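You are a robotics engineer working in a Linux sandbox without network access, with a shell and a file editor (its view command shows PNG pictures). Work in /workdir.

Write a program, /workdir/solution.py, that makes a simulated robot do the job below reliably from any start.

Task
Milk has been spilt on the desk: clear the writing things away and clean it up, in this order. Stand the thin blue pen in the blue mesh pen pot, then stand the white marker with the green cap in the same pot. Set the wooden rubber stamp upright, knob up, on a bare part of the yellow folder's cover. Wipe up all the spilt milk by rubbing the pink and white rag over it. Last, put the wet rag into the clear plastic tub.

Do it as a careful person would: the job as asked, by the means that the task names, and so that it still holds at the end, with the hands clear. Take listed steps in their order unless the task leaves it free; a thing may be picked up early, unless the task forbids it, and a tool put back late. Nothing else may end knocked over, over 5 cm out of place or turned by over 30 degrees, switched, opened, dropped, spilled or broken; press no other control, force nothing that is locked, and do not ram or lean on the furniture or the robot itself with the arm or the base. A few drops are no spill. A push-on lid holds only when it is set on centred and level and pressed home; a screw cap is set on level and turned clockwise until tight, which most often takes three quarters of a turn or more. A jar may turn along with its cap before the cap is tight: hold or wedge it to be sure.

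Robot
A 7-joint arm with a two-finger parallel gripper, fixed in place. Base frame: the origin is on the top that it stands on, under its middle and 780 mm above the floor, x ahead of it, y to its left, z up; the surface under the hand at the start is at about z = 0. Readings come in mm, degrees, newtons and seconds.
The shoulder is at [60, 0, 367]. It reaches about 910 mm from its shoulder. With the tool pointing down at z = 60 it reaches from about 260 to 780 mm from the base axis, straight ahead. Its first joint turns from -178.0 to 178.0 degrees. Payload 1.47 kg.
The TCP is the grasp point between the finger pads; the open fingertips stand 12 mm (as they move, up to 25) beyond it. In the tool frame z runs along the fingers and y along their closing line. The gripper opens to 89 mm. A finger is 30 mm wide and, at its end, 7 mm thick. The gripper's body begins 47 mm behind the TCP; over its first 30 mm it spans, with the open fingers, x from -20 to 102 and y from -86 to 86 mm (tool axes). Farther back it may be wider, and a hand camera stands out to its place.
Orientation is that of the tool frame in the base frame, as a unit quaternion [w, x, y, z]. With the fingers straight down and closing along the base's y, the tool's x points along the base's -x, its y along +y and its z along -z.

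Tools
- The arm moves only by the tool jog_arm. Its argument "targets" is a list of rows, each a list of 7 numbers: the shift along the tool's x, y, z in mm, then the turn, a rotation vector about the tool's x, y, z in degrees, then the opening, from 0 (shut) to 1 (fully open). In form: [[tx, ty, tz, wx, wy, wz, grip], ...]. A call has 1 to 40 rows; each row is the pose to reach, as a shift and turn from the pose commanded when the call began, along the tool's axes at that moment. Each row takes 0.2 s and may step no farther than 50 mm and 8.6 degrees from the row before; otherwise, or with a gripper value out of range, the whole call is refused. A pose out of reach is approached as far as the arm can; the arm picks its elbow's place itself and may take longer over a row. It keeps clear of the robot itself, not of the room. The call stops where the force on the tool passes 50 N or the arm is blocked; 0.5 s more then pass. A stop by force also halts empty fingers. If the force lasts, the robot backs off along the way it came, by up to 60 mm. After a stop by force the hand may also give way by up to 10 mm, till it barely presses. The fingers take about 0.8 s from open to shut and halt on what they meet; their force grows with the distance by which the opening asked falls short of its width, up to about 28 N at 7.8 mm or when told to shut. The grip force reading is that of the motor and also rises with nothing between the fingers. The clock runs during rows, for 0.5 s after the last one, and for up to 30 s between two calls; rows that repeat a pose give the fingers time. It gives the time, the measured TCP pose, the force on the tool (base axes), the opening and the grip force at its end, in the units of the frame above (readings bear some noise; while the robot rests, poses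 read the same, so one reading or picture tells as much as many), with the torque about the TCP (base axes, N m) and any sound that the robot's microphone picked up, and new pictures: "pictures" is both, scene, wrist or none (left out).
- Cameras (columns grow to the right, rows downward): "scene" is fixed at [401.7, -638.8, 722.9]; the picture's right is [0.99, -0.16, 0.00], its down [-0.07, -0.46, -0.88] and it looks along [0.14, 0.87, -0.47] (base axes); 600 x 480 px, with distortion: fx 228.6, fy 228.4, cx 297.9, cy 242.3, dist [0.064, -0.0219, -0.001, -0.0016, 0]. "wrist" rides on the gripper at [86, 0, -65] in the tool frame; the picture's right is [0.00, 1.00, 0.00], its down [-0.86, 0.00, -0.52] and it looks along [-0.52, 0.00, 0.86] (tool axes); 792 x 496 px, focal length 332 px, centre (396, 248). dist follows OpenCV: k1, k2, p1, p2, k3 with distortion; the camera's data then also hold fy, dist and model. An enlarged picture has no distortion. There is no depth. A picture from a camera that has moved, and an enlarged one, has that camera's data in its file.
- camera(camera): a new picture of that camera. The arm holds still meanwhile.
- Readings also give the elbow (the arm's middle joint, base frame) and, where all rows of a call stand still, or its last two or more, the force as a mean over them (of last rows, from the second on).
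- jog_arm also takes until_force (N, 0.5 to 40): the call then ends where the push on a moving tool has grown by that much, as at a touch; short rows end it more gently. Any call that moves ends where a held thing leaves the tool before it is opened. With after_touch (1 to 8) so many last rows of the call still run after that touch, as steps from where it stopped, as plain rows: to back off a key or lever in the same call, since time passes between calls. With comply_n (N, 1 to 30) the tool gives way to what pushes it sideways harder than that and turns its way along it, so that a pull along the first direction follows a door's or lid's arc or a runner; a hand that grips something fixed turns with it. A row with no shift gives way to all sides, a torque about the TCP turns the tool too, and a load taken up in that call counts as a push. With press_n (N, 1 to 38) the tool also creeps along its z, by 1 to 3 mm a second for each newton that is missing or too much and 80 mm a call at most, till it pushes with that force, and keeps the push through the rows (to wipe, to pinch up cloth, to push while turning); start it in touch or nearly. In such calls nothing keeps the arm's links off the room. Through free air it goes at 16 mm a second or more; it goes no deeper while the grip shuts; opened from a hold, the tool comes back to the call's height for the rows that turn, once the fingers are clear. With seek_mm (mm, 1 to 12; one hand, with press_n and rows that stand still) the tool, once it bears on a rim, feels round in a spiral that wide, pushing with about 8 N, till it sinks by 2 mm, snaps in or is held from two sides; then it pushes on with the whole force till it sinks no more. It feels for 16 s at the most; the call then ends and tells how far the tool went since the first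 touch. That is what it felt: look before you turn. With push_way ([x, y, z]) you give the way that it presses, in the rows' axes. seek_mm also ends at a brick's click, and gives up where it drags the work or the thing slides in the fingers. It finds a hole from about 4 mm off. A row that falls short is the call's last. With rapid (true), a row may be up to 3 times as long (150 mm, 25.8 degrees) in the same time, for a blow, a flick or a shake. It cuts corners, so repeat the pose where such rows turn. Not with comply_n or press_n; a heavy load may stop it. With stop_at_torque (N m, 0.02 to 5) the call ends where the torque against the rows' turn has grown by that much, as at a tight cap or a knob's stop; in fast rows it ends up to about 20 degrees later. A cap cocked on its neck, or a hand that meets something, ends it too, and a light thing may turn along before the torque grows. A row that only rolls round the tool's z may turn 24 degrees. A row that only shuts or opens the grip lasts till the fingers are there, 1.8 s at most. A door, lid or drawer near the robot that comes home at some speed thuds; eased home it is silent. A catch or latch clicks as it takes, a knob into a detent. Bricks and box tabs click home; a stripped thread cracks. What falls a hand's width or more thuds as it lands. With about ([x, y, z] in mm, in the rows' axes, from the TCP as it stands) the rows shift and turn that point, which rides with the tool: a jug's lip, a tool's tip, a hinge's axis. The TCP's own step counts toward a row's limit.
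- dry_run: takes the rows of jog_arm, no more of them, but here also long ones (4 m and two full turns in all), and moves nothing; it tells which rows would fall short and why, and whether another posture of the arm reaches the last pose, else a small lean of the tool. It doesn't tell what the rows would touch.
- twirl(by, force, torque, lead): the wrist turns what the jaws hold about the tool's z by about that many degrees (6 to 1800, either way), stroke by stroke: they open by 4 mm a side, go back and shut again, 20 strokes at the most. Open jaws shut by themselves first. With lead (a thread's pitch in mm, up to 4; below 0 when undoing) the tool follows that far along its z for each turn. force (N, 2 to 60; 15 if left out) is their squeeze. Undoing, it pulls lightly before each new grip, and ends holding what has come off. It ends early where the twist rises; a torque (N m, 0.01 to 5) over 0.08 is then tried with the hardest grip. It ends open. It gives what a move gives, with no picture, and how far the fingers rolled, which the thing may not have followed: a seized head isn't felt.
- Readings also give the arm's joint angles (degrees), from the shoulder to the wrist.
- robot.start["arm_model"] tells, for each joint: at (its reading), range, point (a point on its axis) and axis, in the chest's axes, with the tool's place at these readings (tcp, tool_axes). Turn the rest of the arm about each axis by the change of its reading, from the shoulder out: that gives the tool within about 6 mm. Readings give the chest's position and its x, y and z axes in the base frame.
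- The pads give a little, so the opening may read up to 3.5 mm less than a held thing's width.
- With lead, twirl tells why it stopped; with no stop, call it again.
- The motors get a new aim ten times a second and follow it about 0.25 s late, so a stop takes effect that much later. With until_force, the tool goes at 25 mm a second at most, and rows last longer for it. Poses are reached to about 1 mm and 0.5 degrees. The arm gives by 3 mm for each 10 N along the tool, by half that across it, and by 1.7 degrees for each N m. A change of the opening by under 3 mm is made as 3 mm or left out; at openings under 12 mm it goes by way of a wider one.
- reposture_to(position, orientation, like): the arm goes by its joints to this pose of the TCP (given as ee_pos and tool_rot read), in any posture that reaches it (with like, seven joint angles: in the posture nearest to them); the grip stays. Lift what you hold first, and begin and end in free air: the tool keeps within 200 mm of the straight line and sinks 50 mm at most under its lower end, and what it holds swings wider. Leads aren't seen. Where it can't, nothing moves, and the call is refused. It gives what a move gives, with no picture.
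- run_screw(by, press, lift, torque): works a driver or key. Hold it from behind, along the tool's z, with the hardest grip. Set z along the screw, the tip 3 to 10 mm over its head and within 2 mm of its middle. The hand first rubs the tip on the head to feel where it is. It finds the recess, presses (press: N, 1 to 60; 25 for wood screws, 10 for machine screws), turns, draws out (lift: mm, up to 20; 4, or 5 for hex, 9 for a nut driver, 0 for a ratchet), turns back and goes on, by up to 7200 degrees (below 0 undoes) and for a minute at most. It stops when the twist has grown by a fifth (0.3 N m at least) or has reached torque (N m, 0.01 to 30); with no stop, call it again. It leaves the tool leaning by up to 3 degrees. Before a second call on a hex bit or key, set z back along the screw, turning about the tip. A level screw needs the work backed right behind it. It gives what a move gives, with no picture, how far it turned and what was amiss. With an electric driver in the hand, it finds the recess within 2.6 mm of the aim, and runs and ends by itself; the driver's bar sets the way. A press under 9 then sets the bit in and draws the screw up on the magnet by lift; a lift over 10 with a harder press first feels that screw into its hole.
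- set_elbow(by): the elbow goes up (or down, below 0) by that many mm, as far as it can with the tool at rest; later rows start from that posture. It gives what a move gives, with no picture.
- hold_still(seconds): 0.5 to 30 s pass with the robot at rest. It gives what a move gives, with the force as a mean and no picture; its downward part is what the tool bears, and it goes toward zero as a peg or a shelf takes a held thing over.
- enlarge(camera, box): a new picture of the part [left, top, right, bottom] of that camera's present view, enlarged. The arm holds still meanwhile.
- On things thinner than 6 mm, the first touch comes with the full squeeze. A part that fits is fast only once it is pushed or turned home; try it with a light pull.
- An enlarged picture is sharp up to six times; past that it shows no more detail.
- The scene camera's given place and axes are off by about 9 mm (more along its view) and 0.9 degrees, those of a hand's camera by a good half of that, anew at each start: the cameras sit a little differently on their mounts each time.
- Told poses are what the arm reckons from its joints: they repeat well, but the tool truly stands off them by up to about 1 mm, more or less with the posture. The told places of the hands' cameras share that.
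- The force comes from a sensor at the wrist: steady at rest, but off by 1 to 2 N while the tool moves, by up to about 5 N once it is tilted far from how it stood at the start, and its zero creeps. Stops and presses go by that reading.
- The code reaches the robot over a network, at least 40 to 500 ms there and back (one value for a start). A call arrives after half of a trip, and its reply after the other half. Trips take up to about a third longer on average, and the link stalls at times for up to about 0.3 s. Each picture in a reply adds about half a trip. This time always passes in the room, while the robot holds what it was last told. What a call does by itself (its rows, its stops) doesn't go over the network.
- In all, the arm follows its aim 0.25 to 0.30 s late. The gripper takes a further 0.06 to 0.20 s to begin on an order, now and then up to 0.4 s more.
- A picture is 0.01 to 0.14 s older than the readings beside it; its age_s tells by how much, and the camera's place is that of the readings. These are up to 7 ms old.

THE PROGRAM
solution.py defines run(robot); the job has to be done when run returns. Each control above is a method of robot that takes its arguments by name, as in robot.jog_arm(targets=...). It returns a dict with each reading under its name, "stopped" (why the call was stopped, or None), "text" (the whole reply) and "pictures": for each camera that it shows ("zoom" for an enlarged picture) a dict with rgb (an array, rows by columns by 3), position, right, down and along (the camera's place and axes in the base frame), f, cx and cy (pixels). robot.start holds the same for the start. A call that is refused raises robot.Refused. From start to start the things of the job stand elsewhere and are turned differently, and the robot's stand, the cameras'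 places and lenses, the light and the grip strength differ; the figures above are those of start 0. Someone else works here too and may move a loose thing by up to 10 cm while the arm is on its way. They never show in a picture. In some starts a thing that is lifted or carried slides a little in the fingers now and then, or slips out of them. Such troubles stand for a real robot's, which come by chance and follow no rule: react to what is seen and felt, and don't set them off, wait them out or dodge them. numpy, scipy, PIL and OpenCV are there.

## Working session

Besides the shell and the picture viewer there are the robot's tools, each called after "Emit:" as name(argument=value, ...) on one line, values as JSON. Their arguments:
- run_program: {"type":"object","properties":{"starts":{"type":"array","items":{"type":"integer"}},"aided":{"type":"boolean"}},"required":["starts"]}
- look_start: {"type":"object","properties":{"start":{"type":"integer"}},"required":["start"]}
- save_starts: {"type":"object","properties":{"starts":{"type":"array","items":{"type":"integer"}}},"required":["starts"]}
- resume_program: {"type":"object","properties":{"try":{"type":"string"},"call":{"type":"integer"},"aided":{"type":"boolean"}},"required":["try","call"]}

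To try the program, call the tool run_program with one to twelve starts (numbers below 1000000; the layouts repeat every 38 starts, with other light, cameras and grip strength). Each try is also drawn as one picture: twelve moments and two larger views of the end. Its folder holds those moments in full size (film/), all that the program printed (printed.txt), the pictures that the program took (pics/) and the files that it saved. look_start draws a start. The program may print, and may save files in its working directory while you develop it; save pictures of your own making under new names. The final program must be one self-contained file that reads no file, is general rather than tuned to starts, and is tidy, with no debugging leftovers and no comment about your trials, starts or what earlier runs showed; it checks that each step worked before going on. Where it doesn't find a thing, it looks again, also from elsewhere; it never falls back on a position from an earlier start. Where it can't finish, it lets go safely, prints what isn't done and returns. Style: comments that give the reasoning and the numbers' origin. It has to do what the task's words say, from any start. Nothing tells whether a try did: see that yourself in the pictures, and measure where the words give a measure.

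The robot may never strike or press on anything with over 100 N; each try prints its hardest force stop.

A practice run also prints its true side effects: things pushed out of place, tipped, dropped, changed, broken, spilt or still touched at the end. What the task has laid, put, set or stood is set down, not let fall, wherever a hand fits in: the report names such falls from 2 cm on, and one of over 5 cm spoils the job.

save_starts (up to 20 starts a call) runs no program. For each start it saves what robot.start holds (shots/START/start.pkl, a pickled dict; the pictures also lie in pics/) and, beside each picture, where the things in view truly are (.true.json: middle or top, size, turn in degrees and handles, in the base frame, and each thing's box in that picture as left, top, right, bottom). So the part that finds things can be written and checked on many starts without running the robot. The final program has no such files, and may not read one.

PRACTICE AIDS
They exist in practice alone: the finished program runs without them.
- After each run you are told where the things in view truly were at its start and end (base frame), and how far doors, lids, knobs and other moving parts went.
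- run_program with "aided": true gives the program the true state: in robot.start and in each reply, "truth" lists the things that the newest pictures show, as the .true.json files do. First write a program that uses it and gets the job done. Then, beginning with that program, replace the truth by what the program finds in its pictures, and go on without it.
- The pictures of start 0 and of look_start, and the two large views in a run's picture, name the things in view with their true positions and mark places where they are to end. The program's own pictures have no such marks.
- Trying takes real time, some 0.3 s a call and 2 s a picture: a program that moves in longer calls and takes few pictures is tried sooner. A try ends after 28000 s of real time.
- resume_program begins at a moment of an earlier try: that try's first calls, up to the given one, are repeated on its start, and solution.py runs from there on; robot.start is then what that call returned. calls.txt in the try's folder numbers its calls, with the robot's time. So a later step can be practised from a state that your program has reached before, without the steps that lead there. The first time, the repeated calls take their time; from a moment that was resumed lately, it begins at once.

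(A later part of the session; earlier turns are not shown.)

```bash
cd /workdir && ls -la src dev && wc -l src/*
```

```text
dev:
total 80
drwxr-xr-x 2 agent agent 4096 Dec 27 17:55 .
drwxr-xr-x 9 agent agent 4096 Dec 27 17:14 ..
-rwxr-xr-x 1 agent agent  180 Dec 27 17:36 build.sh
-rw-r--r-- 1 agent agent  601 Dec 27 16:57 camu.py
-rw-r--r-- 1 agent agent 3584 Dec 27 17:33 colours.py
-rw-r--r-- 1 agent agent  746 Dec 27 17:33 crops.py
-rw-r--r-- 1 agent agent 1154 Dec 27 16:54 kin0.py
-rw-r--r-- 1 agent agent  994 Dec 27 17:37 lib.py
-rw-r--r-- 1 agent agent  680 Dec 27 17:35 maps.py
-rw-r--r-- 1 agent agent  626 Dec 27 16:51 mont.py
-rw-r--r-- 1 agent agent 1496 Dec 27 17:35 prof.py
-rw-r--r-- 1 agent agent  663 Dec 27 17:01 show.py
-rw-r--r-- 1 agent agent  511 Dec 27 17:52 t_dbg.py
-rw-r--r-- 1 agent agent 1317 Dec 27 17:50 t_find.py
-rw-r--r-- 1 agent agent 2482 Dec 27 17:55 t_plan.py
-rw-r--r-- 1 agent agent 2460 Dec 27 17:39 t_stamp.py
-rw-r--r-- 1 agent agent 4554 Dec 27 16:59 x_base.py
-rw-r--r-- 1 agent agent  897 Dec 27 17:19 x_self.py
-rw-r--r-- 1 agent agent 1205 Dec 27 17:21 x_survey.py

src:
total 96
drwxr-xr-x 2 agent agent  4096 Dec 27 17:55 .
drwxr-xr-x 9 agent agent  4096 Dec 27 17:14 ..
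-rw-r--r-- 1 agent agent 13607 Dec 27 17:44 p1_geometry.py
-rw-r--r-- 1 agent agent  7265 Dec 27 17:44 p2_arm.py
-rw-r--r-- 1 agent agent 10865 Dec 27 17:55 p3_view.py
-rw-r--r-- 1 agent agent 10935 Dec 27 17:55 p4_find.py
-rw-r--r-- 1 agent agent 11760 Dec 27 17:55 p5_scene.py
-rw-r--r-- 1 agent agent  7213 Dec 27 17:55 p6_plan.py
-rw-r--r-- 1 agent agent 13413 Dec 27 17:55 p7_job.py
-rw-r--r-- 1 agent agent  2084 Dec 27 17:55 p9_run.py
  342 src/p1_geometry.py
  156 src/p2_arm.py
  210 src/p3_view.py
  230 src/p4_find.py
  220 src/p5_scene.py
  132 src/p6_plan.py
  280 src/p7_job.py
   55 src/p9_run.py
 1625 total
```

```bash
cd /workdir && cat src/p1_geometry.py src/p2_arm.py
```

```text
"""Clears the writing things off a desk, wipes up spilt milk and puts the rag away.

Everything is found with the wrist camera, which is first calibrated on the pattern
of the desk cloth. Each grip and each put-down is picked from many candidate poses by
reach and by clearance, and each step is checked by eye or by touch before the next.
Units: mm, degrees and newtons, in the robot's base frame; the desk top is z = 0.
"""
import functools
import itertools
import math
from collections import namedtuple

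import cv2
import numpy as np
from scipy import ndimage, optimize
from scipy.spatial.transform import Rotation


class Trouble(Exception):
    """An attempt went wrong in a way that a fresh look may mend."""


# ----------------------------------------------------------------------------------
# Vectors and solids. Functions take single values or arrays of them alike.
# ----------------------------------------------------------------------------------

UP = np.array([0.0, 0.0, 1.0])
Pose = namedtuple("Pose", "pos rot")


def length(v):
    return np.linalg.norm(v, axis=-1)


def unit(v):
    v = np.asarray(v, float)
    return v / np.maximum(length(v), 1e-9)[..., None]


def dot(a, b):
    return (a * b).sum(-1, keepdims=True)


def level(v):
    """The horizontal part of a vector."""
    return np.asarray(v, float) * [1, 1, 0]


def at_height(point, z):
    return np.array([point[0], point[1], z], float)


def heading(degrees):
    a = np.radians(degrees)
    return np.stack([np.cos(a), np.sin(a), np.zeros_like(a)], -1)


def bearing(v):
    return np.degrees(np.arctan2(v[..., 1], v[..., 0]))


def turn(axis, degrees):
    """Matrices that turn about the axis by the angle."""
    vectors = unit(axis) * np.radians(degrees)[..., None]
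    matrices = Rotation.from_rotvec(vectors.reshape(-1, 3)).as_matrix()
    return matrices.reshape(vectors.shape[:-1] + (3, 3))


def angle_about(a, b, axis):
    return np.degrees(np.arctan2(dot(np.cross(a, b), axis), dot(a, b)))[..., 0]


def angle_between(a, b):
    return np.degrees(np.arccos(np.clip(dot(unit(a), unit(b))[..., 0], -1, 1)))


def frame(z, y):
    """Axes (as columns) with this z and with y as near to the given one as can be."""
    z = unit(z)
    y = unit(y - dot(y, z) * z)
    return np.stack([np.cross(y, z), y, np.broadcast_to(z, y.shape)], -1)


def apply(rot, v):
    return np.einsum("...ij,...j->...i", rot, v)


def combinations(*choices):
    """One flat array for each list of choices, together running through all mixes."""
    return [g.ravel() for g in np.meshgrid(*map(np.atleast_1d, choices), indexing="ij")]


def pick(poses, index):
    return Pose(poses.pos[index], poses.rot[index])


def shifted(pose, by):
    return Pose(pose.pos + by, pose.rot)


def compose(a, b):
    return Pose(a.pos + apply(a.rot, b.pos), a.rot @ b.rot)


def invert(pose):
    back = np.swapaxes(pose.rot, -1, -2)
    return Pose(-apply(back, pose.pos), back)


def between(a, b, shares):
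    """Poses on the straight way from a to b, turning about one axis."""
    spin = Rotation.from_matrix(a.rot.T @ b.rot).as_rotvec()
    return Pose(a.pos + np.outer(shares, b.pos - a.pos),
                a.rot @ Rotation.from_rotvec(np.outer(shares, spin)).as_matrix())


def outside(excess):
    """Signed distance to a solid, from the distances beyond its pairs of faces."""
    return length(np.maximum(excess, 0)) + np.minimum(excess.max(-1), 0)


def block(centre, axes, half):
    return lambda p: outside(np.abs((p - centre) @ axes) - half)


def drum(centre, radius, top):
    return lambda p: outside(np.stack([length(p[..., :2] - centre[:2]) - radius,
                                       p[..., 2] - top], -1))


def wall(outline, top):
    """A thin upright wall along the line where the function `outline` is zero."""
    return lambda p: outside(np.stack([np.abs(outline(p)) - 2, p[..., 2] - top], -1))


def rod(a, b, radius):
    def distance(p):
        share = np.clip(dot(p - a, b - a) / dot(b - a, b - a), 0, 1)
        return length(p - a - share * (b - a)) - radius
    return distance


# ----------------------------------------------------------------------------------
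# The arm. Lengths are those of robot.start["arm_model"] turned back to its rest posture.
# ----------------------------------------------------------------------------------

SHOULDER = np.array([60.0, 0.0, 367.0])
UPPER_ARM = np.array([52.5, 0.0, 293.0])     # shoulder to elbow
FOREARM = np.array([77.5, 0.0, -342.5])      # elbow to wrist
WRIST_ASIDE, WRIST_BACK = 76.0, 247.0        # the wrist, seen from the TCP
JOINT_LOW = np.array([-175, -116, -175, -3, -175, -95, -175.0])
JOINT_HIGH = np.array([175, 118, 175, 181, 175, 178, 175.0])
FULL_OPENING = 88.8


def forward(joints):
    """Tool poses and spheres round the arm's links, for rows of joint angles."""
    q = np.asarray(joints, float).T
    sideways = np.array([0.0, 1.0, 0.0])
    upper = turn(UP, q[0]) @ turn(sideways, q[1]) @ turn(UP, q[2])
    fore = upper @ turn(sideways, q[3] - 180)
    hand = fore @ turn(-UP, q[4]) @ turn(sideways, q[5])
    elbow = SHOULDER + upper @ UPPER_ARM
    wrist = elbow + fore @ FOREARM
    tool = Pose(wrist + hand @ np.array([WRIST_ASIDE, 0, -WRIST_BACK]),
                hand @ turn(-UP, q[6]) * [1, -1, -1])
    # The wrist's motor stands out along the sixth axis; both sides are kept clear.
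    motor, back = 55 * hand[..., 1], fore[..., 2]
    links = [wrist + motor, wrist - motor, wrist + 80 * back + motor, wrist + 80 * back - motor,
             wrist + 170 * back, wrist + 260 * back, elbow]
    return tool, np.stack(links, -2)


LINK_RADII = np.array([48, 48, 48, 48, 55, 65, 90.0])


def inverse(poses, side, swivel):
    """Joint angles for tool poses, with a flag for those that are truly reached.

    side is the sign of the sixth joint; swivel swings the elbow away from straight up.
    The wrist's place and the forearm's direction depend on each other, so both are iterated.
    """
    upper, fore = length(UPPER_ARM), length(FOREARM)
    upper_bend = math.atan2(UPPER_ARM[0], UPPER_ARM[2])
    fore_bend = math.atan2(FOREARM[0], -FOREARM[2])
    fingers = poses.rot[..., 2]
    behind = poses.pos - WRIST_BACK * fingers - SHOULDER
    swivel, side = np.radians(swivel)[..., None], np.asarray(side)[..., None]
    aside = side * unit(behind - dot(behind, fingers) * fingers)
    for _ in range(16):
        span = behind - WRIST_ASIDE * aside
        reach = length(span)[..., None]
        out = span / reach
        up = unit(UP - out[..., 2:] * out)
        up = up * np.cos(swivel) + np.cross(out, up) * np.sin(swivel)
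        at_wrist = fore_bend + np.arccos(np.clip(
            (fore ** 2 + reach ** 2 - upper ** 2) / (2 * fore * reach), -1, 1))
        fifth = np.cos(at_wrist) * out - np.sin(at_wrist) * up
        change = side * unit(fifth - dot(fifth, fingers) * fingers) - aside
        aside = unit(aside + 0.7 * change)
    at_shoulder = upper_bend + np.arccos(np.clip(
        (upper ** 2 + reach ** 2 - fore ** 2) / (2 * upper * reach), -1, 1))
    third = np.cos(at_shoulder) * out + np.sin(at_shoulder) * up
    fourth, sixth = np.cross(up, out), np.cross(aside, fingers)
    second = unit(np.cross(UP, third))
    second = second * np.sign(dot(second, fourth))
    joints = np.stack([bearing(second) - 90, angle_about(UP, third, second),
                       angle_about(second, fourth, third),
                       np.degrees(at_shoulder + at_wrist)[..., 0],
                       angle_about(fourth, sixth, fifth), angle_about(fifth, fingers, sixth),
                       angle_about(aside, poses.rot[..., 0], fingers)], -1)
    joints[..., 0] = (joints[..., 0] + 180) % 360 - 180
    # The stretched arm spans 649 mm; 3 mm are kept so that the elbow never locks.
    reached = (length(change) < 0.02) & (reach[..., 0] < upper + fore - 3)
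    reached &= ((joints > JOINT_LOW + 4) & (joints < JOINT_HIGH - 4)).all(-1)
    return joints, reached


def strain(joints):
    """How awkward a posture is: a joint near its end, a straight wrist or elbow, leaning back."""
    room = np.minimum(joints - JOINT_LOW, JOINT_HIGH - joints)
    return ((np.maximum(25 - room, 0) / 15) ** 2).sum(-1) \
        + (np.maximum(25 - np.abs(joints[..., 5]), 0) / 12) ** 2 \
        + (np.maximum(50 - joints[..., 3], 0) / 12) ** 2 \
        + (np.maximum(-40 - joints[..., 1], 0) / 10) ** 2 \
        + (joints[..., 4] / 130) ** 4 + (joints[..., 0] / 110) ** 4


# ----------------------------------------------------------------------------------
# The hand, in tool axes. The stated sizes are filled out from pictures of it.
# ----------------------------------------------------------------------------------

FINGER_WIDTH, FINGER_THICKNESS = 30.0, 7.0
CAMERA_PLACE = np.array([86.0, 0.0, -65.0])
CAMERA_AXES = frame([-0.517, 0.0, 0.856], np.array([-0.856, 0.0, -0.517]))
# Things are looked at 8 degrees above the picture's middle, where no finger hides them.
CAMERA_AIM = unit([-math.sin(math.radians(23)), 0.0, math.cos(math.radians(23))])


def fingertip(opening):
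    """How far the tips stand beyond the TCP: they ride on 55 mm links (12 open, 25 shut)."""
    return math.sqrt(55 ** 2 - (opening / 2 - 9) ** 2) - 29.9


def tip_corners(opening):
    x, y = FINGER_WIDTH / 2, opening / 2 + FINGER_THICKNESS
    return np.stack(combinations([-x, x], [-y, y], fingertip(opening)), -1)


def tip_drop(rot, opening):
    """How far the lowest corner of a fingertip lies below the TCP."""
    return -(rot[..., 2, :] @ tip_corners(opening).T).min(-1)


def finger_spheres(opening):
    """Rows of x, y, z and radius that cover both fingers and their links."""
    y, z = opening / 2, fingertip(opening)
    link = math.asin((y - 9) / 55) + math.radians(21)
    one = [(x, y + 3.5, z - back, 4) for x in (-11, 0, 11) for back in (4, 13)]
    one += [(x, y + 8, z - back, 8) for x in (-8, 8) for back in (27, 37, 47)]
    one += [(0, y + 18, z - 50, 9), (0, y + 26, z - 61, 10),
            (0, 35 + 48 * math.sin(link), -91 + 48 * math.cos(link), 10)]
    one = np.array(one, float)
    return np.vstack([one, one * [1, -1, 1, 1]])


BODY_SPHERES = np.array(
    [(x, y, -56, 9) for x in (-11, 11) for y in (-40, -14, 14, 40)]
    + [(0, y, -80, 25) for y in (-26, 0, 26)] + [(0, y, -113, 37) for y in (-15, 15)]
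    + [(0, 0, z, 46) for z in (-155, -195, -235, -265)]      # flange and last link
    + [(0, -45, -140, 11)]                                   # cable socket
    + [(-39, y, z, 14) for y in (-7, 7) for z in (-80, -102)]    # box on the back
    + [(94, 0, -78, 23), (65, 0, -100, 10)], float)          # camera and its stalk


def gap(solids, centres, radii):
    """The least distance from each set of spheres to the solids."""
    return np.min([(solid(centres) - radii).min(-1) for solid in solids], 0)


def gap_at(solids, poses, spheres):
    """The same for spheres that ride with each of the poses."""
    centres = poses.pos[..., None, :] + spheres[:, :3] @ np.swapaxes(poses.rot, -1, -2)
    return gap(solids, centres, spheres[:, 3])


def desk(p):
    return p[..., 2]


def hand_gap(solids, poses, opening):
    """Clearance of the hand; only the fingers may come down to the desk."""
    return np.minimum(gap_at(solids, poses, finger_spheres(opening)),
                      gap_at(solids + [desk], poses, BODY_SPHERES))


def tightness(clearance, wanted=14.0, least=0.0):
    """The cost of a clearance: none from the wanted one on, endless below the least."""
    return np.where(clearance < least, np.inf,
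                    8 * (np.maximum(wanted - clearance, 0) / wanted) ** 2)


def best_postures(stations, solids, near, swing):
    """For each candidate, the easiest posture that passes through all its stations.

    stations is a list of pose arrays of one length. Returns the cost and the joint angles
    at the first station; a joint that must turn by `swing` from the angles `near` costs 1.
    """
    side, swivel = (c[:, None] for c in combinations([1, -1], [0.0, -25, 25, -50, 50]))
    cost, first = (swivel / 40) ** 2, None
    for poses in stations:
        joints, reached = inverse(poses, side, swivel)
        links = forward(joints[reached])[1] if reached.any() else np.zeros((0, 7, 3))
        extra = np.full(reached.shape, np.inf)
        extra[reached] = strain(joints[reached]) \
            + tightness(gap(solids + [desk], links, LINK_RADII), 30)
        if first is None:
            first = joints
        # The wrist must not have to pass a joint's end between two stations.
        extra[np.abs(joints - first)[..., 4:].max(-1) > 110] = np.inf
        cost = cost + extra / len(stations)
    cost = cost + (np.abs(first - near).max(-1) / swing) ** 2
    best, each = cost.argmin(0), np.arange(cost.shape[1])
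    return cost[best, each], first[best, each]


Option = namedtuple("Option", "cost index joints")


def rank(cost, stations, solids, near, swing=170, shortlist=250):
    """The candidates that the arm can do, cheapest first, taken in batches by their own cost."""
    order = np.argsort(cost, kind="stable")
    order = order[np.isfinite(cost[order])]
    options = []
    for begin in range(0, len(order), shortlist):
        batch = order[begin:begin + shortlist]
        if options and cost[batch[0]] > options[0].cost - 0.5:
            break
        extra, joints = best_postures([pick(s, batch) for s in stations], solids, near, swing)
        options += [Option(cost[i] + e, i, q) for i, e, q in zip(batch, extra, joints) if e < np.inf]
        options.sort(key=lambda option: option.cost)
    return options


# ----------------------------------------------------------------------------------
# Moving the arm
# ----------------------------------------------------------------------------------

# The robot's own stand, measured in wrist pictures: a raised plate on a round foot,
# the arm's column, and a pole behind it.
STAND = [block(np.array([0.0, 53.0, 82.0]), np.eye(3), np.array([135.0, 176.0, 16.0])),
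         drum(np.zeros(3), 115, 70), drum(SHOULDER, 64, 112), drum(SHOULDER, 55, 300),
         drum(np.array([-104.0, 179.0]), 35, 1200)]
NO_LOAD = np.zeros((0, 4))
GIVE = 0.3      # mm for each newton, as stated for the arm


class Arm:
    """The robot's tools, spoken to in base-frame poses and in millimetres of opening."""

    def __init__(self, robot):
        self.robot = robot
        self.reply = robot.start
        self.opening = FULL_OPENING      # as last asked
        self.load = NO_LOAD              # spheres round the held thing, in tool axes

    @property
    def pose(self):
        w, x, y, z = self.reply["tool_rot"]
        return Pose(np.array(self.reply["ee_pos"], float),
                    Rotation.from_quat([x, y, z, w]).as_matrix())

    @property
    def joints(self):
        return np.array(self.reply["joint angles"], float)

    @property
    def width(self):
        return self.reply["gripper_width"]

    def waypoints(self, path, step, step_angle=7.0):
        """Poses along straight lines from here through the path, at most a step apart."""
        legs = []
        for a, b in zip([self.pose, *path], path):
            angle = math.degrees(Rotation.from_matrix(a.rot.T @ b.rot).magnitude())
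            count = max(1, math.ceil(max(length(b.pos - a.pos) / step, angle / step_angle)))
            legs.append(between(a, b, np.arange(1, count + 1) / count))
        return Pose(*map(np.concatenate, zip(*legs)))

    def rows(self, origin, poses):
        local = compose(invert(origin), poses)
        return np.column_stack([local.pos, Rotation.from_matrix(local.rot).as_rotvec(degrees=True),
                                np.full(len(local.pos), self.opening / FULL_OPENING)]).tolist()

    def follow(self, *path, speed=170, **options):
        """Moves through the poses; tells whether nothing stopped it. A row lasts 0.2 s."""
        origin, poses = self.pose, self.waypoints(path, 0.2 * speed)
        for begin in range(0, len(poses.pos), 40):
            part = pick(poses, slice(begin, begin + 40))
            self.reply = self.robot.jog_arm(targets=self.rows(origin, part), **options)
            if self.reply["stopped"]:
                return False
            origin = pick(part, -1)
        return True

    def go(self, *path, **options):
        """Like follow, where any stop is unexpected."""
        if not self.follow(*path, **options):
            raise Trouble("the arm was stopped: " + self.reply["stopped"])

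    def can_follow(self, *path):
        rows = self.rows(self.pose, self.waypoints(path, 80, 20))
        return "would fall short" not in self.robot.dry_run(targets=rows)

    def touch_down(self, pose, beyond):
        """Sinks to the pose, or a little beyond, until the tool or its load bears on something.

        The last millimetres go at 5 mm/s, since a stop takes effect 0.25 s late. Then the tool
        rises again by as much as it has been bent. Returns how far above the pose it ends.
        """
        free = self.rest()[2]
        if self.follow(shifted(pose, 4 * UP), speed=25, until_force=5):
            self.follow(shifted(pose, -beyond * UP), speed=5, until_force=3.5)
        push = self.rest()[2] - free
        if push > 2:
            self.follow(shifted(self.pose, GIVE * (push - 0.5) * UP))
        return self.pose.pos[2] - pose.pos[2]

    def set_jaws(self, opening):
        self.opening = min(opening, FULL_OPENING)
        self.reply = self.robot.jog_arm(targets=[[0] * 6 + [self.opening / FULL_OPENING]])

    def rest(self, seconds=0.5):
        """Waits, and gives the mean force on the tool."""
        self.reply = self.robot.hold_still(seconds=seconds)
        return np.array(self.reply["ft_force"], float)

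    def clearance(self, poses, solids):
        """The least distance of the hand and its load from the solids and the desk."""
        spheres = np.vstack([finger_spheres(self.width), BODY_SPHERES, self.load])
        return gap_at(solids + [desk], poses, spheres).min()

    def way_gap(self, postures, solids):
        """The least clearance of arm, hand and load as the joints go through the postures."""
        poses, links = forward(np.vstack([np.linspace(a, b, 16)
                                          for a, b in zip(postures, postures[1:])]))
        return min(self.clearance(poses, solids), gap(solids + [desk], links, LINK_RADII).min())

    def travel(self, goal, solids):
        """Goes to a posture by the joints, with the shoulder raised on the way where need be.

        Tells whether there was a way.
        """
        start, raised = self.joints, np.array([0, -1, 0, 0, 0, 0, 0])
        ways = [[start, goal]]
        for lift in (8, 16, 26, 38):
            ways += [[start, start + share * (goal - start) + lift * raised, goal]
                     for share in (0.5, 0.25, 0.75)]
            ways += [[start, start + lift * raised, goal + lift * raised, goal]]
        enough = min(30, self.way_gap([start, start], solids), self.way_gap([goal, goal], solids))
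        best, best_gap = None, min(enough, 4) - 2
        for way in ways:
            clearance = self.way_gap(way, solids)
            if clearance > best_gap + (0 if best is None else 4):
                best, best_gap = way, clearance
            if best_gap > enough - 4:
                break
        return best is not None and all(map(self.take_posture, best[1:]))

    def take_posture(self, joints):
        """One reposture_to call; False where the robot refuses it."""
        pose = pick(forward([joints])[0], 0)
        x, y, z, w = Rotation.from_matrix(pose.rot).as_quat().tolist()
        try:
            self.reply = self.robot.reposture_to(position=pose.pos.tolist(),
                                                 orientation=[w, x, y, z], like=joints.tolist())
        except self.robot.Refused:
            return False
        if self.reply["stopped"]:
            raise Trouble("the arm was stopped: " + self.reply["stopped"])
        return True

    def carry(self, goal, joints, solids):
        """Takes the load to a pose along straight lines, which keep it over the desk.

        It goes no higher than it must to pass everything by 18 mm. Where the wrist can't follow
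        such lines, it goes by the joints. Tells whether there was a way.
        """
        start = self.pose
        enough = min(18, self.clearance(start, solids), self.clearance(goal, solids)) - 2
        for height in max(start.pos[2], goal.pos[2]) + np.arange(0, 160, 25):
            path = [Pose(at_height(end.pos, height), end.rot) for end in (start, goal)] + [goal]
            if self.clearance(self.waypoints(path, 12), solids) >= enough:
                if not self.can_follow(*path):
                    break
                self.go(*path)
                return True
        return self.travel(joints, solids)
```

```bash
cd /workdir && cat src/p3_view.py src/p4_find.py
```

```text
# ----------------------------------------------------------------------------------
# Pictures
# ----------------------------------------------------------------------------------

def lookup(image, pixels):
    """The image's values at these (column, row) places; 0 outside it."""
    flat = pixels.reshape(-1, 2).astype(np.float32)
    # cv2.remap wants a map of two dimensions, each below 32767.
    padded = np.resize(flat, (math.ceil(len(flat) / 1024), 1024, 2))
    values = cv2.remap(image, padded, None, cv2.INTER_LINEAR).reshape((-1,) + image.shape[2:])
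    return values[:len(flat)].reshape(pixels.shape[:-1] + image.shape[2:])


def blur(image, sigma):
    return cv2.GaussianBlur(image, (0, 0), sigma)


class Chart:
    """A square grid laid over the desk, for redrawing pictures as seen from straight above."""

    def __init__(self, centre, half, step):
        self.step = step
        self.corner = level(centre) - [half, half, 0]
        ticks = np.arange(0, 2 * half + step / 2, step)
        x, y = np.meshgrid(ticks, ticks)
        self.points = self.corner + np.stack([x, y, np.zeros_like(x)], -1)

    def point(self, column, row):
        return self.corner + self.step * np.stack([column, row, np.zeros_like(row)], -1)

    def cell(self, points):
        return (points - self.corner)[..., :2] / self.step

    def disc(self, diameter):
        size = 2 * round(diameter / self.step / 2) + 1
        return cv2.getStructuringElement(cv2.MORPH_ELLIPSE, (size, size))

    def grown(self, mask, by):
        """The mask with its outline moved outward by so many mm; inward, if below 0."""
        change = cv2.dilate if by > 0 else cv2.erode
        return change(mask.astype(np.uint8), self.disc(2 * abs(by))) > 0

    def opened(self, mask, radius):
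        return self.grown(self.grown(mask, -radius), radius)

    def closed(self, mask, radius):
        return self.grown(self.grown(mask, radius), -radius)

    def depth(self, mask):
        """How far each cell lies inside the mask."""
        return ndimage.distance_transform_edt(mask) * self.step


def ramp(x, zero, one):
    """0 at the first limit and 1 at the second, level beyond both."""
    return np.clip((x - zero) / (one - zero), 0, 1)


# How far a pixel has each colour, from red = log(R/G) and yellow = log(G/B), both 0 on the
# white paper, and light, which is 0 on the brighter parts of the picture. Measured (red,
# yellow): pen and pot (-0.27, -0.38), cap (-0.6, 0.64), folder (0.32, 1.45), wood (0.3, 0.57),
# tub (0.11, 0.03), milk (-0.01, 0.07), the rag's pink (0.5, -0.15) and white (0.04, 0.12),
# the desk cloth's cream (0.12, 0.28), brown (0.35, 0.3) and orange (0.26, 0.62).
COLOURS = {
    "blue": lambda red, yellow, light: ramp(yellow, -0.02, -0.26) * ramp(red, 0.05, -0.08),
    "green": lambda red, yellow, light: ramp(red, -0.15, -0.45) * ramp(yellow, 0.05, 0.25),
    "yellow": lambda red, yellow, light: (ramp(yellow - 2 * red, 0.3, 0.5) * ramp(yellow, 0.7, 0.95)
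                                          * ramp(red, 0.02, 0.12)),
    "wood": lambda red, yellow, light: (ramp(yellow, 0.33, 0.45) * ramp(yellow - 2 * red, 0.42, 0.26)
                                        * ramp(red, 0.16, 0.22)),
    "lilac": lambda red, yellow, light: (ramp(yellow - red, 0.1, -0.04) * ramp(yellow, 0.24, 0.08)
                                         * ramp(red, 0.04, 0.08) * ramp(red, 0.33, 0.22)),
    "pink": lambda red, yellow, light: (ramp(red, 0.2, 0.35) * ramp(yellow, 0.08, -0.02)
                                        * ramp(light, -1.3, -0.9)),
    "white": lambda red, yellow, light: (ramp(np.abs(red), 0.13, 0.07) * ramp(yellow, 0.23, 0.16)
                                         * ramp(yellow, -0.14, -0.06) * ramp(light, -1.1, -0.7)),
    "dark": lambda red, yellow, light: (ramp(np.abs(red), 0.2, 0.1) * ramp(np.abs(yellow), 0.3, 0.18)
                                        * ramp(light, -0.5, -0.85)),
    "smooth": lambda red, yellow, light: ramp(blur(np.abs(light - blur(light, 3)), 3), 0.045, 0.02),
    "cloth": lambda red, yellow, light: ramp(red, 0.04, 0.09) * ramp(yellow, 0.14, 0.22),
}


class View:
    """One wrist picture with its camera; opening is that of the fingers, which it shows too."""

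    def __init__(self, picture, opening):
        self.rgb = np.asarray(picture["rgb"], np.uint8)
        self.focal, self.middle = picture["f"], np.array([picture["cx"], picture["cy"]])
        self.told_axes = np.stack([picture[k] for k in ("right", "down", "along")], -1)
        self.told_place = np.array(picture["position"], float)
        self.opening = opening
        self.correct(np.zeros(6), np.zeros(2))

    def correct(self, mount, cast):
        """Sets the camera's mounting error (shift, and turn in degrees) and its colour cast."""
        self.place = self.told_place + self.told_axes @ mount[:3]
        self.axes = self.told_axes @ Rotation.from_rotvec(mount[3:], degrees=True).as_matrix()
        self.cast, self.maps = cast, {}

    def pixel(self, points):
        local = (points - self.place) @ self.axes
        return self.middle - 0.5 + self.focal * local[..., :2] / np.maximum(local[..., 2:], 1.0)

    def ray(self, pixels):
        local = (np.asarray(pixels, float) + 0.5 - self.middle) / self.focal
        return np.concatenate([local, np.ones_like(local[..., :1])], -1) @ self.axes.T

    def on_plane(self, pixels, z=0.0):
        rays = self.ray(pixels)
        return self.place + rays * (z - self.place[2]) / np.minimum(rays[..., 2:], -1e-3)

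    def sample(self, image, points):
        return lookup(image, self.pixel(points))

    def logs(self):
        """log(R/G), log(G/B) and the log of the brightness; a slight blur tames the grain."""
        logs = np.log(blur(self.rgb.astype(np.float32), 0.7) + 2)
        return np.dstack([logs[..., 0] - logs[..., 1], logs[..., 1] - logs[..., 2], logs.mean(2)])

    def colour(self, name):
        """A map of how far each pixel has the colour; black pixels have none but "dark"."""
        if name not in self.maps:
            red, yellow, light = np.moveaxis(self.logs, -1, 0)
            share = COLOURS[name](red - self.cast[0], yellow - self.cast[1],
                                  light - np.percentile(light[::4, ::4], 90))
            if name != "dark":
                share = share * ramp(self.rgb.max(2), 18.0, 34.0)
            self.maps[name] = (share * self.clear).astype(np.float32)
        return self.maps[name]

    def mark_raised_wood(self, others):
        """Adds the colour "raised wood": wood where no other view shows the same on the desk.

        The cloth's orange has the stamp's colour, but it lies flat and so looks alike from all sides.
        """
        rows, columns = np.mgrid[0.5:self.rgb.shape[0]:2, 0.5:self.rgb.shape[1]:2]
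        pixels = np.dstack([columns, rows])
        spots, own, clear = self.on_plane(pixels), lookup(self.logs, pixels), lookup(self.clear, pixels)
        unlike = np.full(rows.shape, np.inf, np.float32)
        for other in others:
            if length(other.place - self.place) > 60:
                both = clear * other.sample(other.clear, spots)
                change = (own - other.sample(other.logs, spots)) * both[..., None]
                # Exposure and the arm's soft shadow change the brightness of wide areas.
                change[..., 2] -= blur(change[..., 2], 14) / (blur(both, 14) + 1e-3)
                change = blur(length(blur(change, 0.8)), 1.0)
                unlike = np.minimum(unlike, np.where(both > 0.99, change, np.inf))
        raised = np.where(np.isinf(unlike), 0.3, ramp(unlike, 0.07, 0.18)).astype(np.float32)
        self.maps["raised wood"] = self.colour("wood") * cv2.resize(raised, self.rgb.shape[1::-1])

    @property
    def clear(self):
        """1 where the picture shows the room, 0 where the fingers are."""
        if "clear" not in self.maps:
            self.maps["clear"] = mask = np.ones(self.rgb.shape[:2], np.float32)
            y, z = self.opening / 2, fingertip(self.opening)
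            outline = np.array([(x, y + out, z - back) for x in (-16.5, 16.5) for out, back in
                                ((-1.5, -1.5), (9, -1.5), (-1.5, 60), (19, 40))]
                               + [(0, y + 36, z - 60), (0, y - 5, z - 75)])
            for side in (1, -1):
                corners = (outline * [1, side, 1] - CAMERA_PLACE) @ CAMERA_AXES @ self.told_axes.T
                pixels = np.round(self.pixel(self.told_place + corners)).astype(np.int32)
                cv2.fillConvexPoly(mask, cv2.convexHull(pixels), 0.0)
        return self.maps["clear"]


def matched_pixels(first, second, chart):
    """Pixels of two views that show the same spots, matched in their redrawn top views."""
    greys, seen = [], True
    for view in (first, second):
        grey = np.log(view.sample(view.rgb.astype(np.float32).mean(2), chart.points) + 8)
        # Taking out the local mean makes the match blind to shadows and exposure.
        grey = blur(grey, 1.0) - blur(grey, 12)
        greys.append(np.clip(128 + 200 * grey, 0, 255).astype(np.uint8))
        seen = seen & (view.sample(view.clear, chart.points) > 0.99)
    seen = cv2.erode(seen.astype(np.uint8), chart.disc(50))
    corners = cv2.goodFeaturesToTrack(greys[0], 250, 0.08, 10, mask=seen, blockSize=9)
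    if corners is None:
        return np.zeros((0, 2)), np.zeros((0, 2))
    flow = dict(winSize=(21, 21), maxLevel=2)
    there, found, misfit = cv2.calcOpticalFlowPyrLK(greys[0], greys[1], corners, None, **flow)
    back = cv2.calcOpticalFlowPyrLK(greys[1], greys[0], there, None, **flow)[0]
    good = ((found > 0) & (misfit < 14) & (length(back - corners) < 0.4))[:, 0]
    return (first.pixel(chart.point(*corners[good, 0].T)),
            second.pixel(chart.point(*there[good, 0].T)))


def calibrate(views, centre):
    """The camera's mounting error: the one that makes all views agree on the desk's pattern."""
    chart = Chart(centre, 480, 1.5)
    pairs = [(a, b, *matched_pixels(a, b, chart)) for a, b in itertools.combinations(views, 2)]

    def misfit(mount):
        for view in views:
            view.correct(mount, view.cast)
        errors = [(a.on_plane(in_a) - b.on_plane(in_b))[:, :2].ravel() for a, b, in_a, in_b in pairs]
        # The stated error (about 5 mm, 0.5 degrees) holds the fit where matches are few.
        return np.concatenate(errors + [mount / [5, 5, 5, 0.5, 0.5, 0.5]])

    mount = np.zeros(6)
    # Matches on things above the desk disagree; a narrowing robust loss drops them.
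    for scale in (4.0, 1.2, 0.5):
        mount = optimize.least_squares(misfit, mount, loss="cauchy", f_scale=scale,
                                       x_scale=[1, 1, 1, 0.1, 0.1, 0.1], max_nfev=25).x
    agreeing = int((np.abs(misfit(mount)) < 1).sum() / 2)
    return mount, agreeing


# ----------------------------------------------------------------------------------
# Finding things. A rigid thing is a set of coloured edges; its pose is the one at which
# the pictures show each colour inside its edge and not outside. Sizes are from pictures.
# ----------------------------------------------------------------------------------

Edge = namedtuple("Edge", "colour weight inside outside")
Fit = namedtuple("Fit", "pose score")


def edge(colour, weight, points, outward, depths):
    """Pairs of probes astride an outline; mixed depths give both a wide and a sharp optimum."""
    depth = np.resize(np.array(depths, float), points.shape[-2])[:, None]
    return Edge(colour, weight, points - depth * outward, points + depth * outward)


def circle(count):
    return heading(np.arange(count) * 360 / count)


def yaws(step, span=360):
    return turn(UP, np.arange(0.0, span, step))


def oblong(half_x, half_y, count):
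    """Points along the straight parts of a rectangle's four sides, and their outward normals."""
    normals = np.repeat(circle(4), count, 0)
    along = np.cross(UP, normals) * np.tile(np.linspace(-0.75, 0.75, count), 4)[:, None]
    return (normals + along) * [half_x, half_y, 0], normals


class Stick:
    """A pen or marker. Its z runs from the end that should stand uppermost to the other one."""
    sure = 0.55                          # the least score that is taken for a sighting
    slants, best_slant = np.arange(40, 101, 10), 58      # between the fingers and its lower end
    rise = 118.0                         # it comes down from 20 mm over the pot's rim

    def __init__(self, name, half, radius, bands, holds):
        self.name, self.half, self.radius = name, half, radius
        self.bands = bands      # colour, from, to, weight
        self.holds = holds      # place along z, and its cost: near an end, for the pot is deep
        self.colour, begin, end, _ = bands[0]
        self.coloured = np.linspace(begin + 20, end - 20, 3)
        self.spheres = np.array([(0, 0, z, radius)
                                 for z in np.linspace(radius - half, half - radius, 15)])

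    def ends(self, pose):
        """Both ends, the lower one first."""
        reach = self.half * pose.rot[:, 2] * math.copysign(1, pose.rot[2, 2])
        return pose.pos - reach, pose.pos + reach

    def solid(self, pose):
        return rod(*self.ends(pose), self.radius + 1)

    def edges(self, eye):
        front = unit(level(eye))[:, None]
        side = np.cross(UP, front)
        for colour, begin, end, weight in self.bands:
            count = max(2, round((end - begin) / 8))
            middle = np.linspace(begin + 3, end - 3, count).repeat(2)[:, None] * UP
            outward = side * np.resize([1, -1], 2 * count)[:, None]
            yield edge(colour, 0.75 * weight, middle + self.radius * outward, outward,
                       [2, 2, 3.5, 3.5])
            ends = np.tile([begin, end], 3)[:, None] * UP + 0.8 * self.radius * front
            yield edge(colour, 0.25 * weight, ends, np.tile([-1, 1], 3)[:, None] * UP,
                       [1.5, 1.5, 3, 3, 6, 6])


class Pot:
    """The mesh is nearly clear; its solid floor and its rim show."""
    name, sure = "pot", 0.42
    radius, height, floor = 40.0, 98.0, 2.0

    def solid(self, pose):
        return wall(lambda p: length(level(p - pose.pos)) - self.radius + 1, self.height)

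    def edges(self, eye):
        outward = circle(24)
        yield edge("blue", 0.4, self.radius * outward + self.floor * UP, outward, [3, 6, 12])
        rim = (self.radius - 1) * outward + (self.height - 2) * UP
        yield Edge("blue", 0.6, rim, rim + np.resize([4, 6, -5], 24)[:, None] * outward)


class Tub:
    """Its long side is its x. The floor shows best; the rim where no wall lies behind it."""
    name, sure = "tub", 0.38
    half, height = np.array([80.0, 55.0]), 60.0

    def beyond_rim(self, pose, points):
        return outside(np.abs((points - pose.pos) @ pose.rot[:, :2]) - self.half)

    def solid(self, pose):
        return wall(lambda p: self.beyond_rim(pose, p) + 2, self.height)

    def edges(self, eye):
        floor, outward = oblong(*(self.half - 6), 8)
        yield edge("lilac", 0.6, floor, outward, [3, 6, 12, 20])
        rim = oblong(*self.half, 8)[0] + self.height * UP
        facing = dot(eye[:, None] - rim, outward - 0.1 * UP) > 0
        yield edge("lilac", 0.4, np.where(facing, floor, rim), outward, [2, 4, 8])


class Folder:
    """The yellow cover, on a sloping stack. Its x is its long side; x and y lead off the robot."""
    name, half = "folder", np.array([175.0, 124.5])

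    def solid(self, pose):
        # The blue folders under it stand out by up to 50 mm toward the robot.
        return block(pose.pos + pose.rot @ [3, -25, -28], pose.rot, np.array([182, 150, 30]))


class Stamp:
    """Its origin is the middle of its sole, its x the sole's long side. It is held by its knob."""
    name, sure = "stamp", 0.42
    half, knob, radius = np.array([31.0, 16.0, 10.5]), 61.0, 15.5
    holds, slants, best_slant, rise = [(knob, 0)], np.arange(0, 71, 10), 30, 40.0
    spheres = np.array([(0, 0, knob, radius)] + [(x, y, 10, 10) for x in (-22, 0, 22) for y in (-7, 7)])

    def solid(self, pose):
        body = block(pose.pos + self.half[2] * pose.rot[:, 2], pose.rot, self.half)
        handle = rod(pose.pos, pose.pos + self.knob * pose.rot[:, 2], self.radius + 1)
        return lambda p: np.minimum(body(p), handle(p))

    def edges(self, eye):
        towards = unit(eye - self.knob * UP)
        outward = circle(20) @ np.swapaxes(frame(towards, np.cross(towards, UP + 1e-3)), 1, 2)
        yield edge("raised wood", 0.4, self.knob * UP + self.radius * outward, outward, [2, 4, 7])
        # The block's outline is made of two of the four edges that run along each axis.
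        axes, signs, shares = combinations(range(3), [1, -1], [-0.7, 0, 0.7])
        along = np.eye(3)[axes]
        outward = signs[:, None] * unit(np.cross(along, eye[:, None]))
        rim = (np.sign(outward) + shares[:, None] * along + UP) * self.half
        yield edge("wood", 0.3, rim, outward, [2, 4])
        core = np.vstack([self.knob * UP + 10 * circle(8), np.outer([25, 35, 45, 53, 61, 70], UP),
                          np.stack(combinations([-24, -10, 10, 24], [-9, 9], 16), -1)])
        yield Edge("raised wood", 0.3, core, None)


class Rag:
    """A pinched fold holds the fingers 3.6 mm apart; the rest hangs up to 150 mm below their tips."""
    name, radius, hang = "rag", 1.0, 150.0


PEN = Stick("pen", 71, 4.8, [("blue", -62, 20, 0.65), ("dark", 20, 53, 0.35)],
            [(-52, 0), (-45, 0.4), (-36, 1.5), (42, 2.5), (34, 3.5)])
MARKER = Stick("marker", 68, 9, [("green", -68, -20, 0.55), ("white", -20, 61, 0.35),
                                 ("green", 61, 68, 0.1)],
               [(-52, 0), (-45, 0.4), (-37, 1.5), (52, 1), (45, 1.4), (37, 2.5)])
POT, TUB, FOLDER, STAMP, RAG = Pot(), Tub(), Folder(), Stamp(), Rag()


def score(thing, poses, views):
    """Mean contrast across the thing's edges, over the probes in view: 1 is a perfect match."""
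    sums, counts, weights = {}, {}, {}
    for view in views:
        back = np.swapaxes(poses.rot, 1, 2)
        for i, part in enumerate(thing.edges(apply(back, view.place - poses.pos))):
            contrast, seen = 0, 1
            for sign, probes in ((1, part.inside), (-1, part.outside)):
                if probes is not None:
                    pixels = view.pixel(poses.pos[:, None] + probes @ back)
                    contrast = contrast + sign * lookup(view.colour(part.colour), pixels)
                    seen = seen * lookup(view.clear, pixels)
            sums[i] = sums.get(i, 0) + (contrast * seen).mean(1)
            counts[i] = counts.get(i, 0) + seen.mean(1)
            weights[i] = part.weight
    # What few of the views show, or only in part, doesn't count in full.
    enough = min(0.4 + 0.3 * len(views), 2.6)
    return sum(weights[i] * sums[i] / np.maximum(counts[i], enough) for i in sums)


def freedoms(shifts, turns):
    """The ways in which a fit may move a thing: rows of a shift and a turn, each a first step."""
    return np.array([[*s, 0, 0, 0] for s in shifts] + [[0, 0, 0, *t] for t in turns], float)


SLIDING = freedoms(4 * np.eye(3)[:2], [6 * UP])
FLOATING = freedoms(4 * np.eye(3), 4 * np.eye(3))


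def fit(thing, starts, views, ways, keep=8):
    """Cross-entropy search: a cloud of poses round each good start draws in on its best sixth."""
    poses = pick(starts, np.argsort(-score(thing, starts, views))[:keep])
    random, count, size = np.random.default_rng(0), len(poses.pos), 18 * len(ways)
    mean, cloud = np.zeros((count, 1, len(ways))), np.tile(np.eye(len(ways)), (count, 1, 1))

    def moved(steps):
        moves = steps @ ways
        turns = turn(moves[..., 3:], length(moves[..., 3:]))
        return Pose((poses.pos[:, None] + moves[..., :3]).reshape(-1, 3),
                    (turns @ poses.rot[:, None]).reshape(-1, 3, 3))

    for rounds in range(3 * len(ways)):
        steps = random.normal(size=(len(mean), size, len(ways))) @ np.linalg.cholesky(cloud).mT
        scores = score(thing, moved(mean + steps), views).reshape(-1, size)
        best = np.take_along_axis(steps, np.argsort(-scores)[:, :size // 6, None], 1)
        mean = mean + best.mean(1, keepdims=True)
        cloud = 0.4 * cloud + 0.6 * best.mT @ best / (size // 6)
        if rounds == 3:      # by now the two best clouds have shown themselves
            left = np.argsort(-scores.max(1))[:2]
            poses, mean, cloud = pick(poses, left), mean[left], cloud[left]
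    scores = score(thing, moved(mean), views)
    return Fit(pick(moved(mean), scores.argmax()), scores.max())


def overlay(views, colour, points):
    """How far the views that see these points agree that they have the colour."""
    total = sum(view.sample(view.colour(colour), points) for view in views)
    return total / np.maximum(sum(view.sample(view.clear, points) for view in views), 1)


def peaks(chart, values, size, count):
    """The places of the strongest patches of about this size."""
    values = blur(values, size / chart.step / 3)
    rows, columns = np.nonzero((values >= cv2.dilate(values, chart.disc(size))) & (values > 0.05))
    best = np.argsort(-values[rows, columns])[:count]
    return chart.point(columns[best], rows[best])


def patches(mask):
    """The connected parts of a mask, largest first."""
    labels, count = ndimage.label(mask)
    return [labels == i + 1 for i in np.argsort(-np.bincount(labels.ravel())[1:])[:min(count, 12)]]


def spread(points, rots, anchors=0):
    """Poses of all these orientations that bring a place along the thing's z to each point."""
    point, rot, anchor = combinations(np.arange(len(points)), np.arange(len(rots)), anchors)
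    return Pose(points[point] - anchor[:, None] * rots[rot, :, 2], rots[rot])
```

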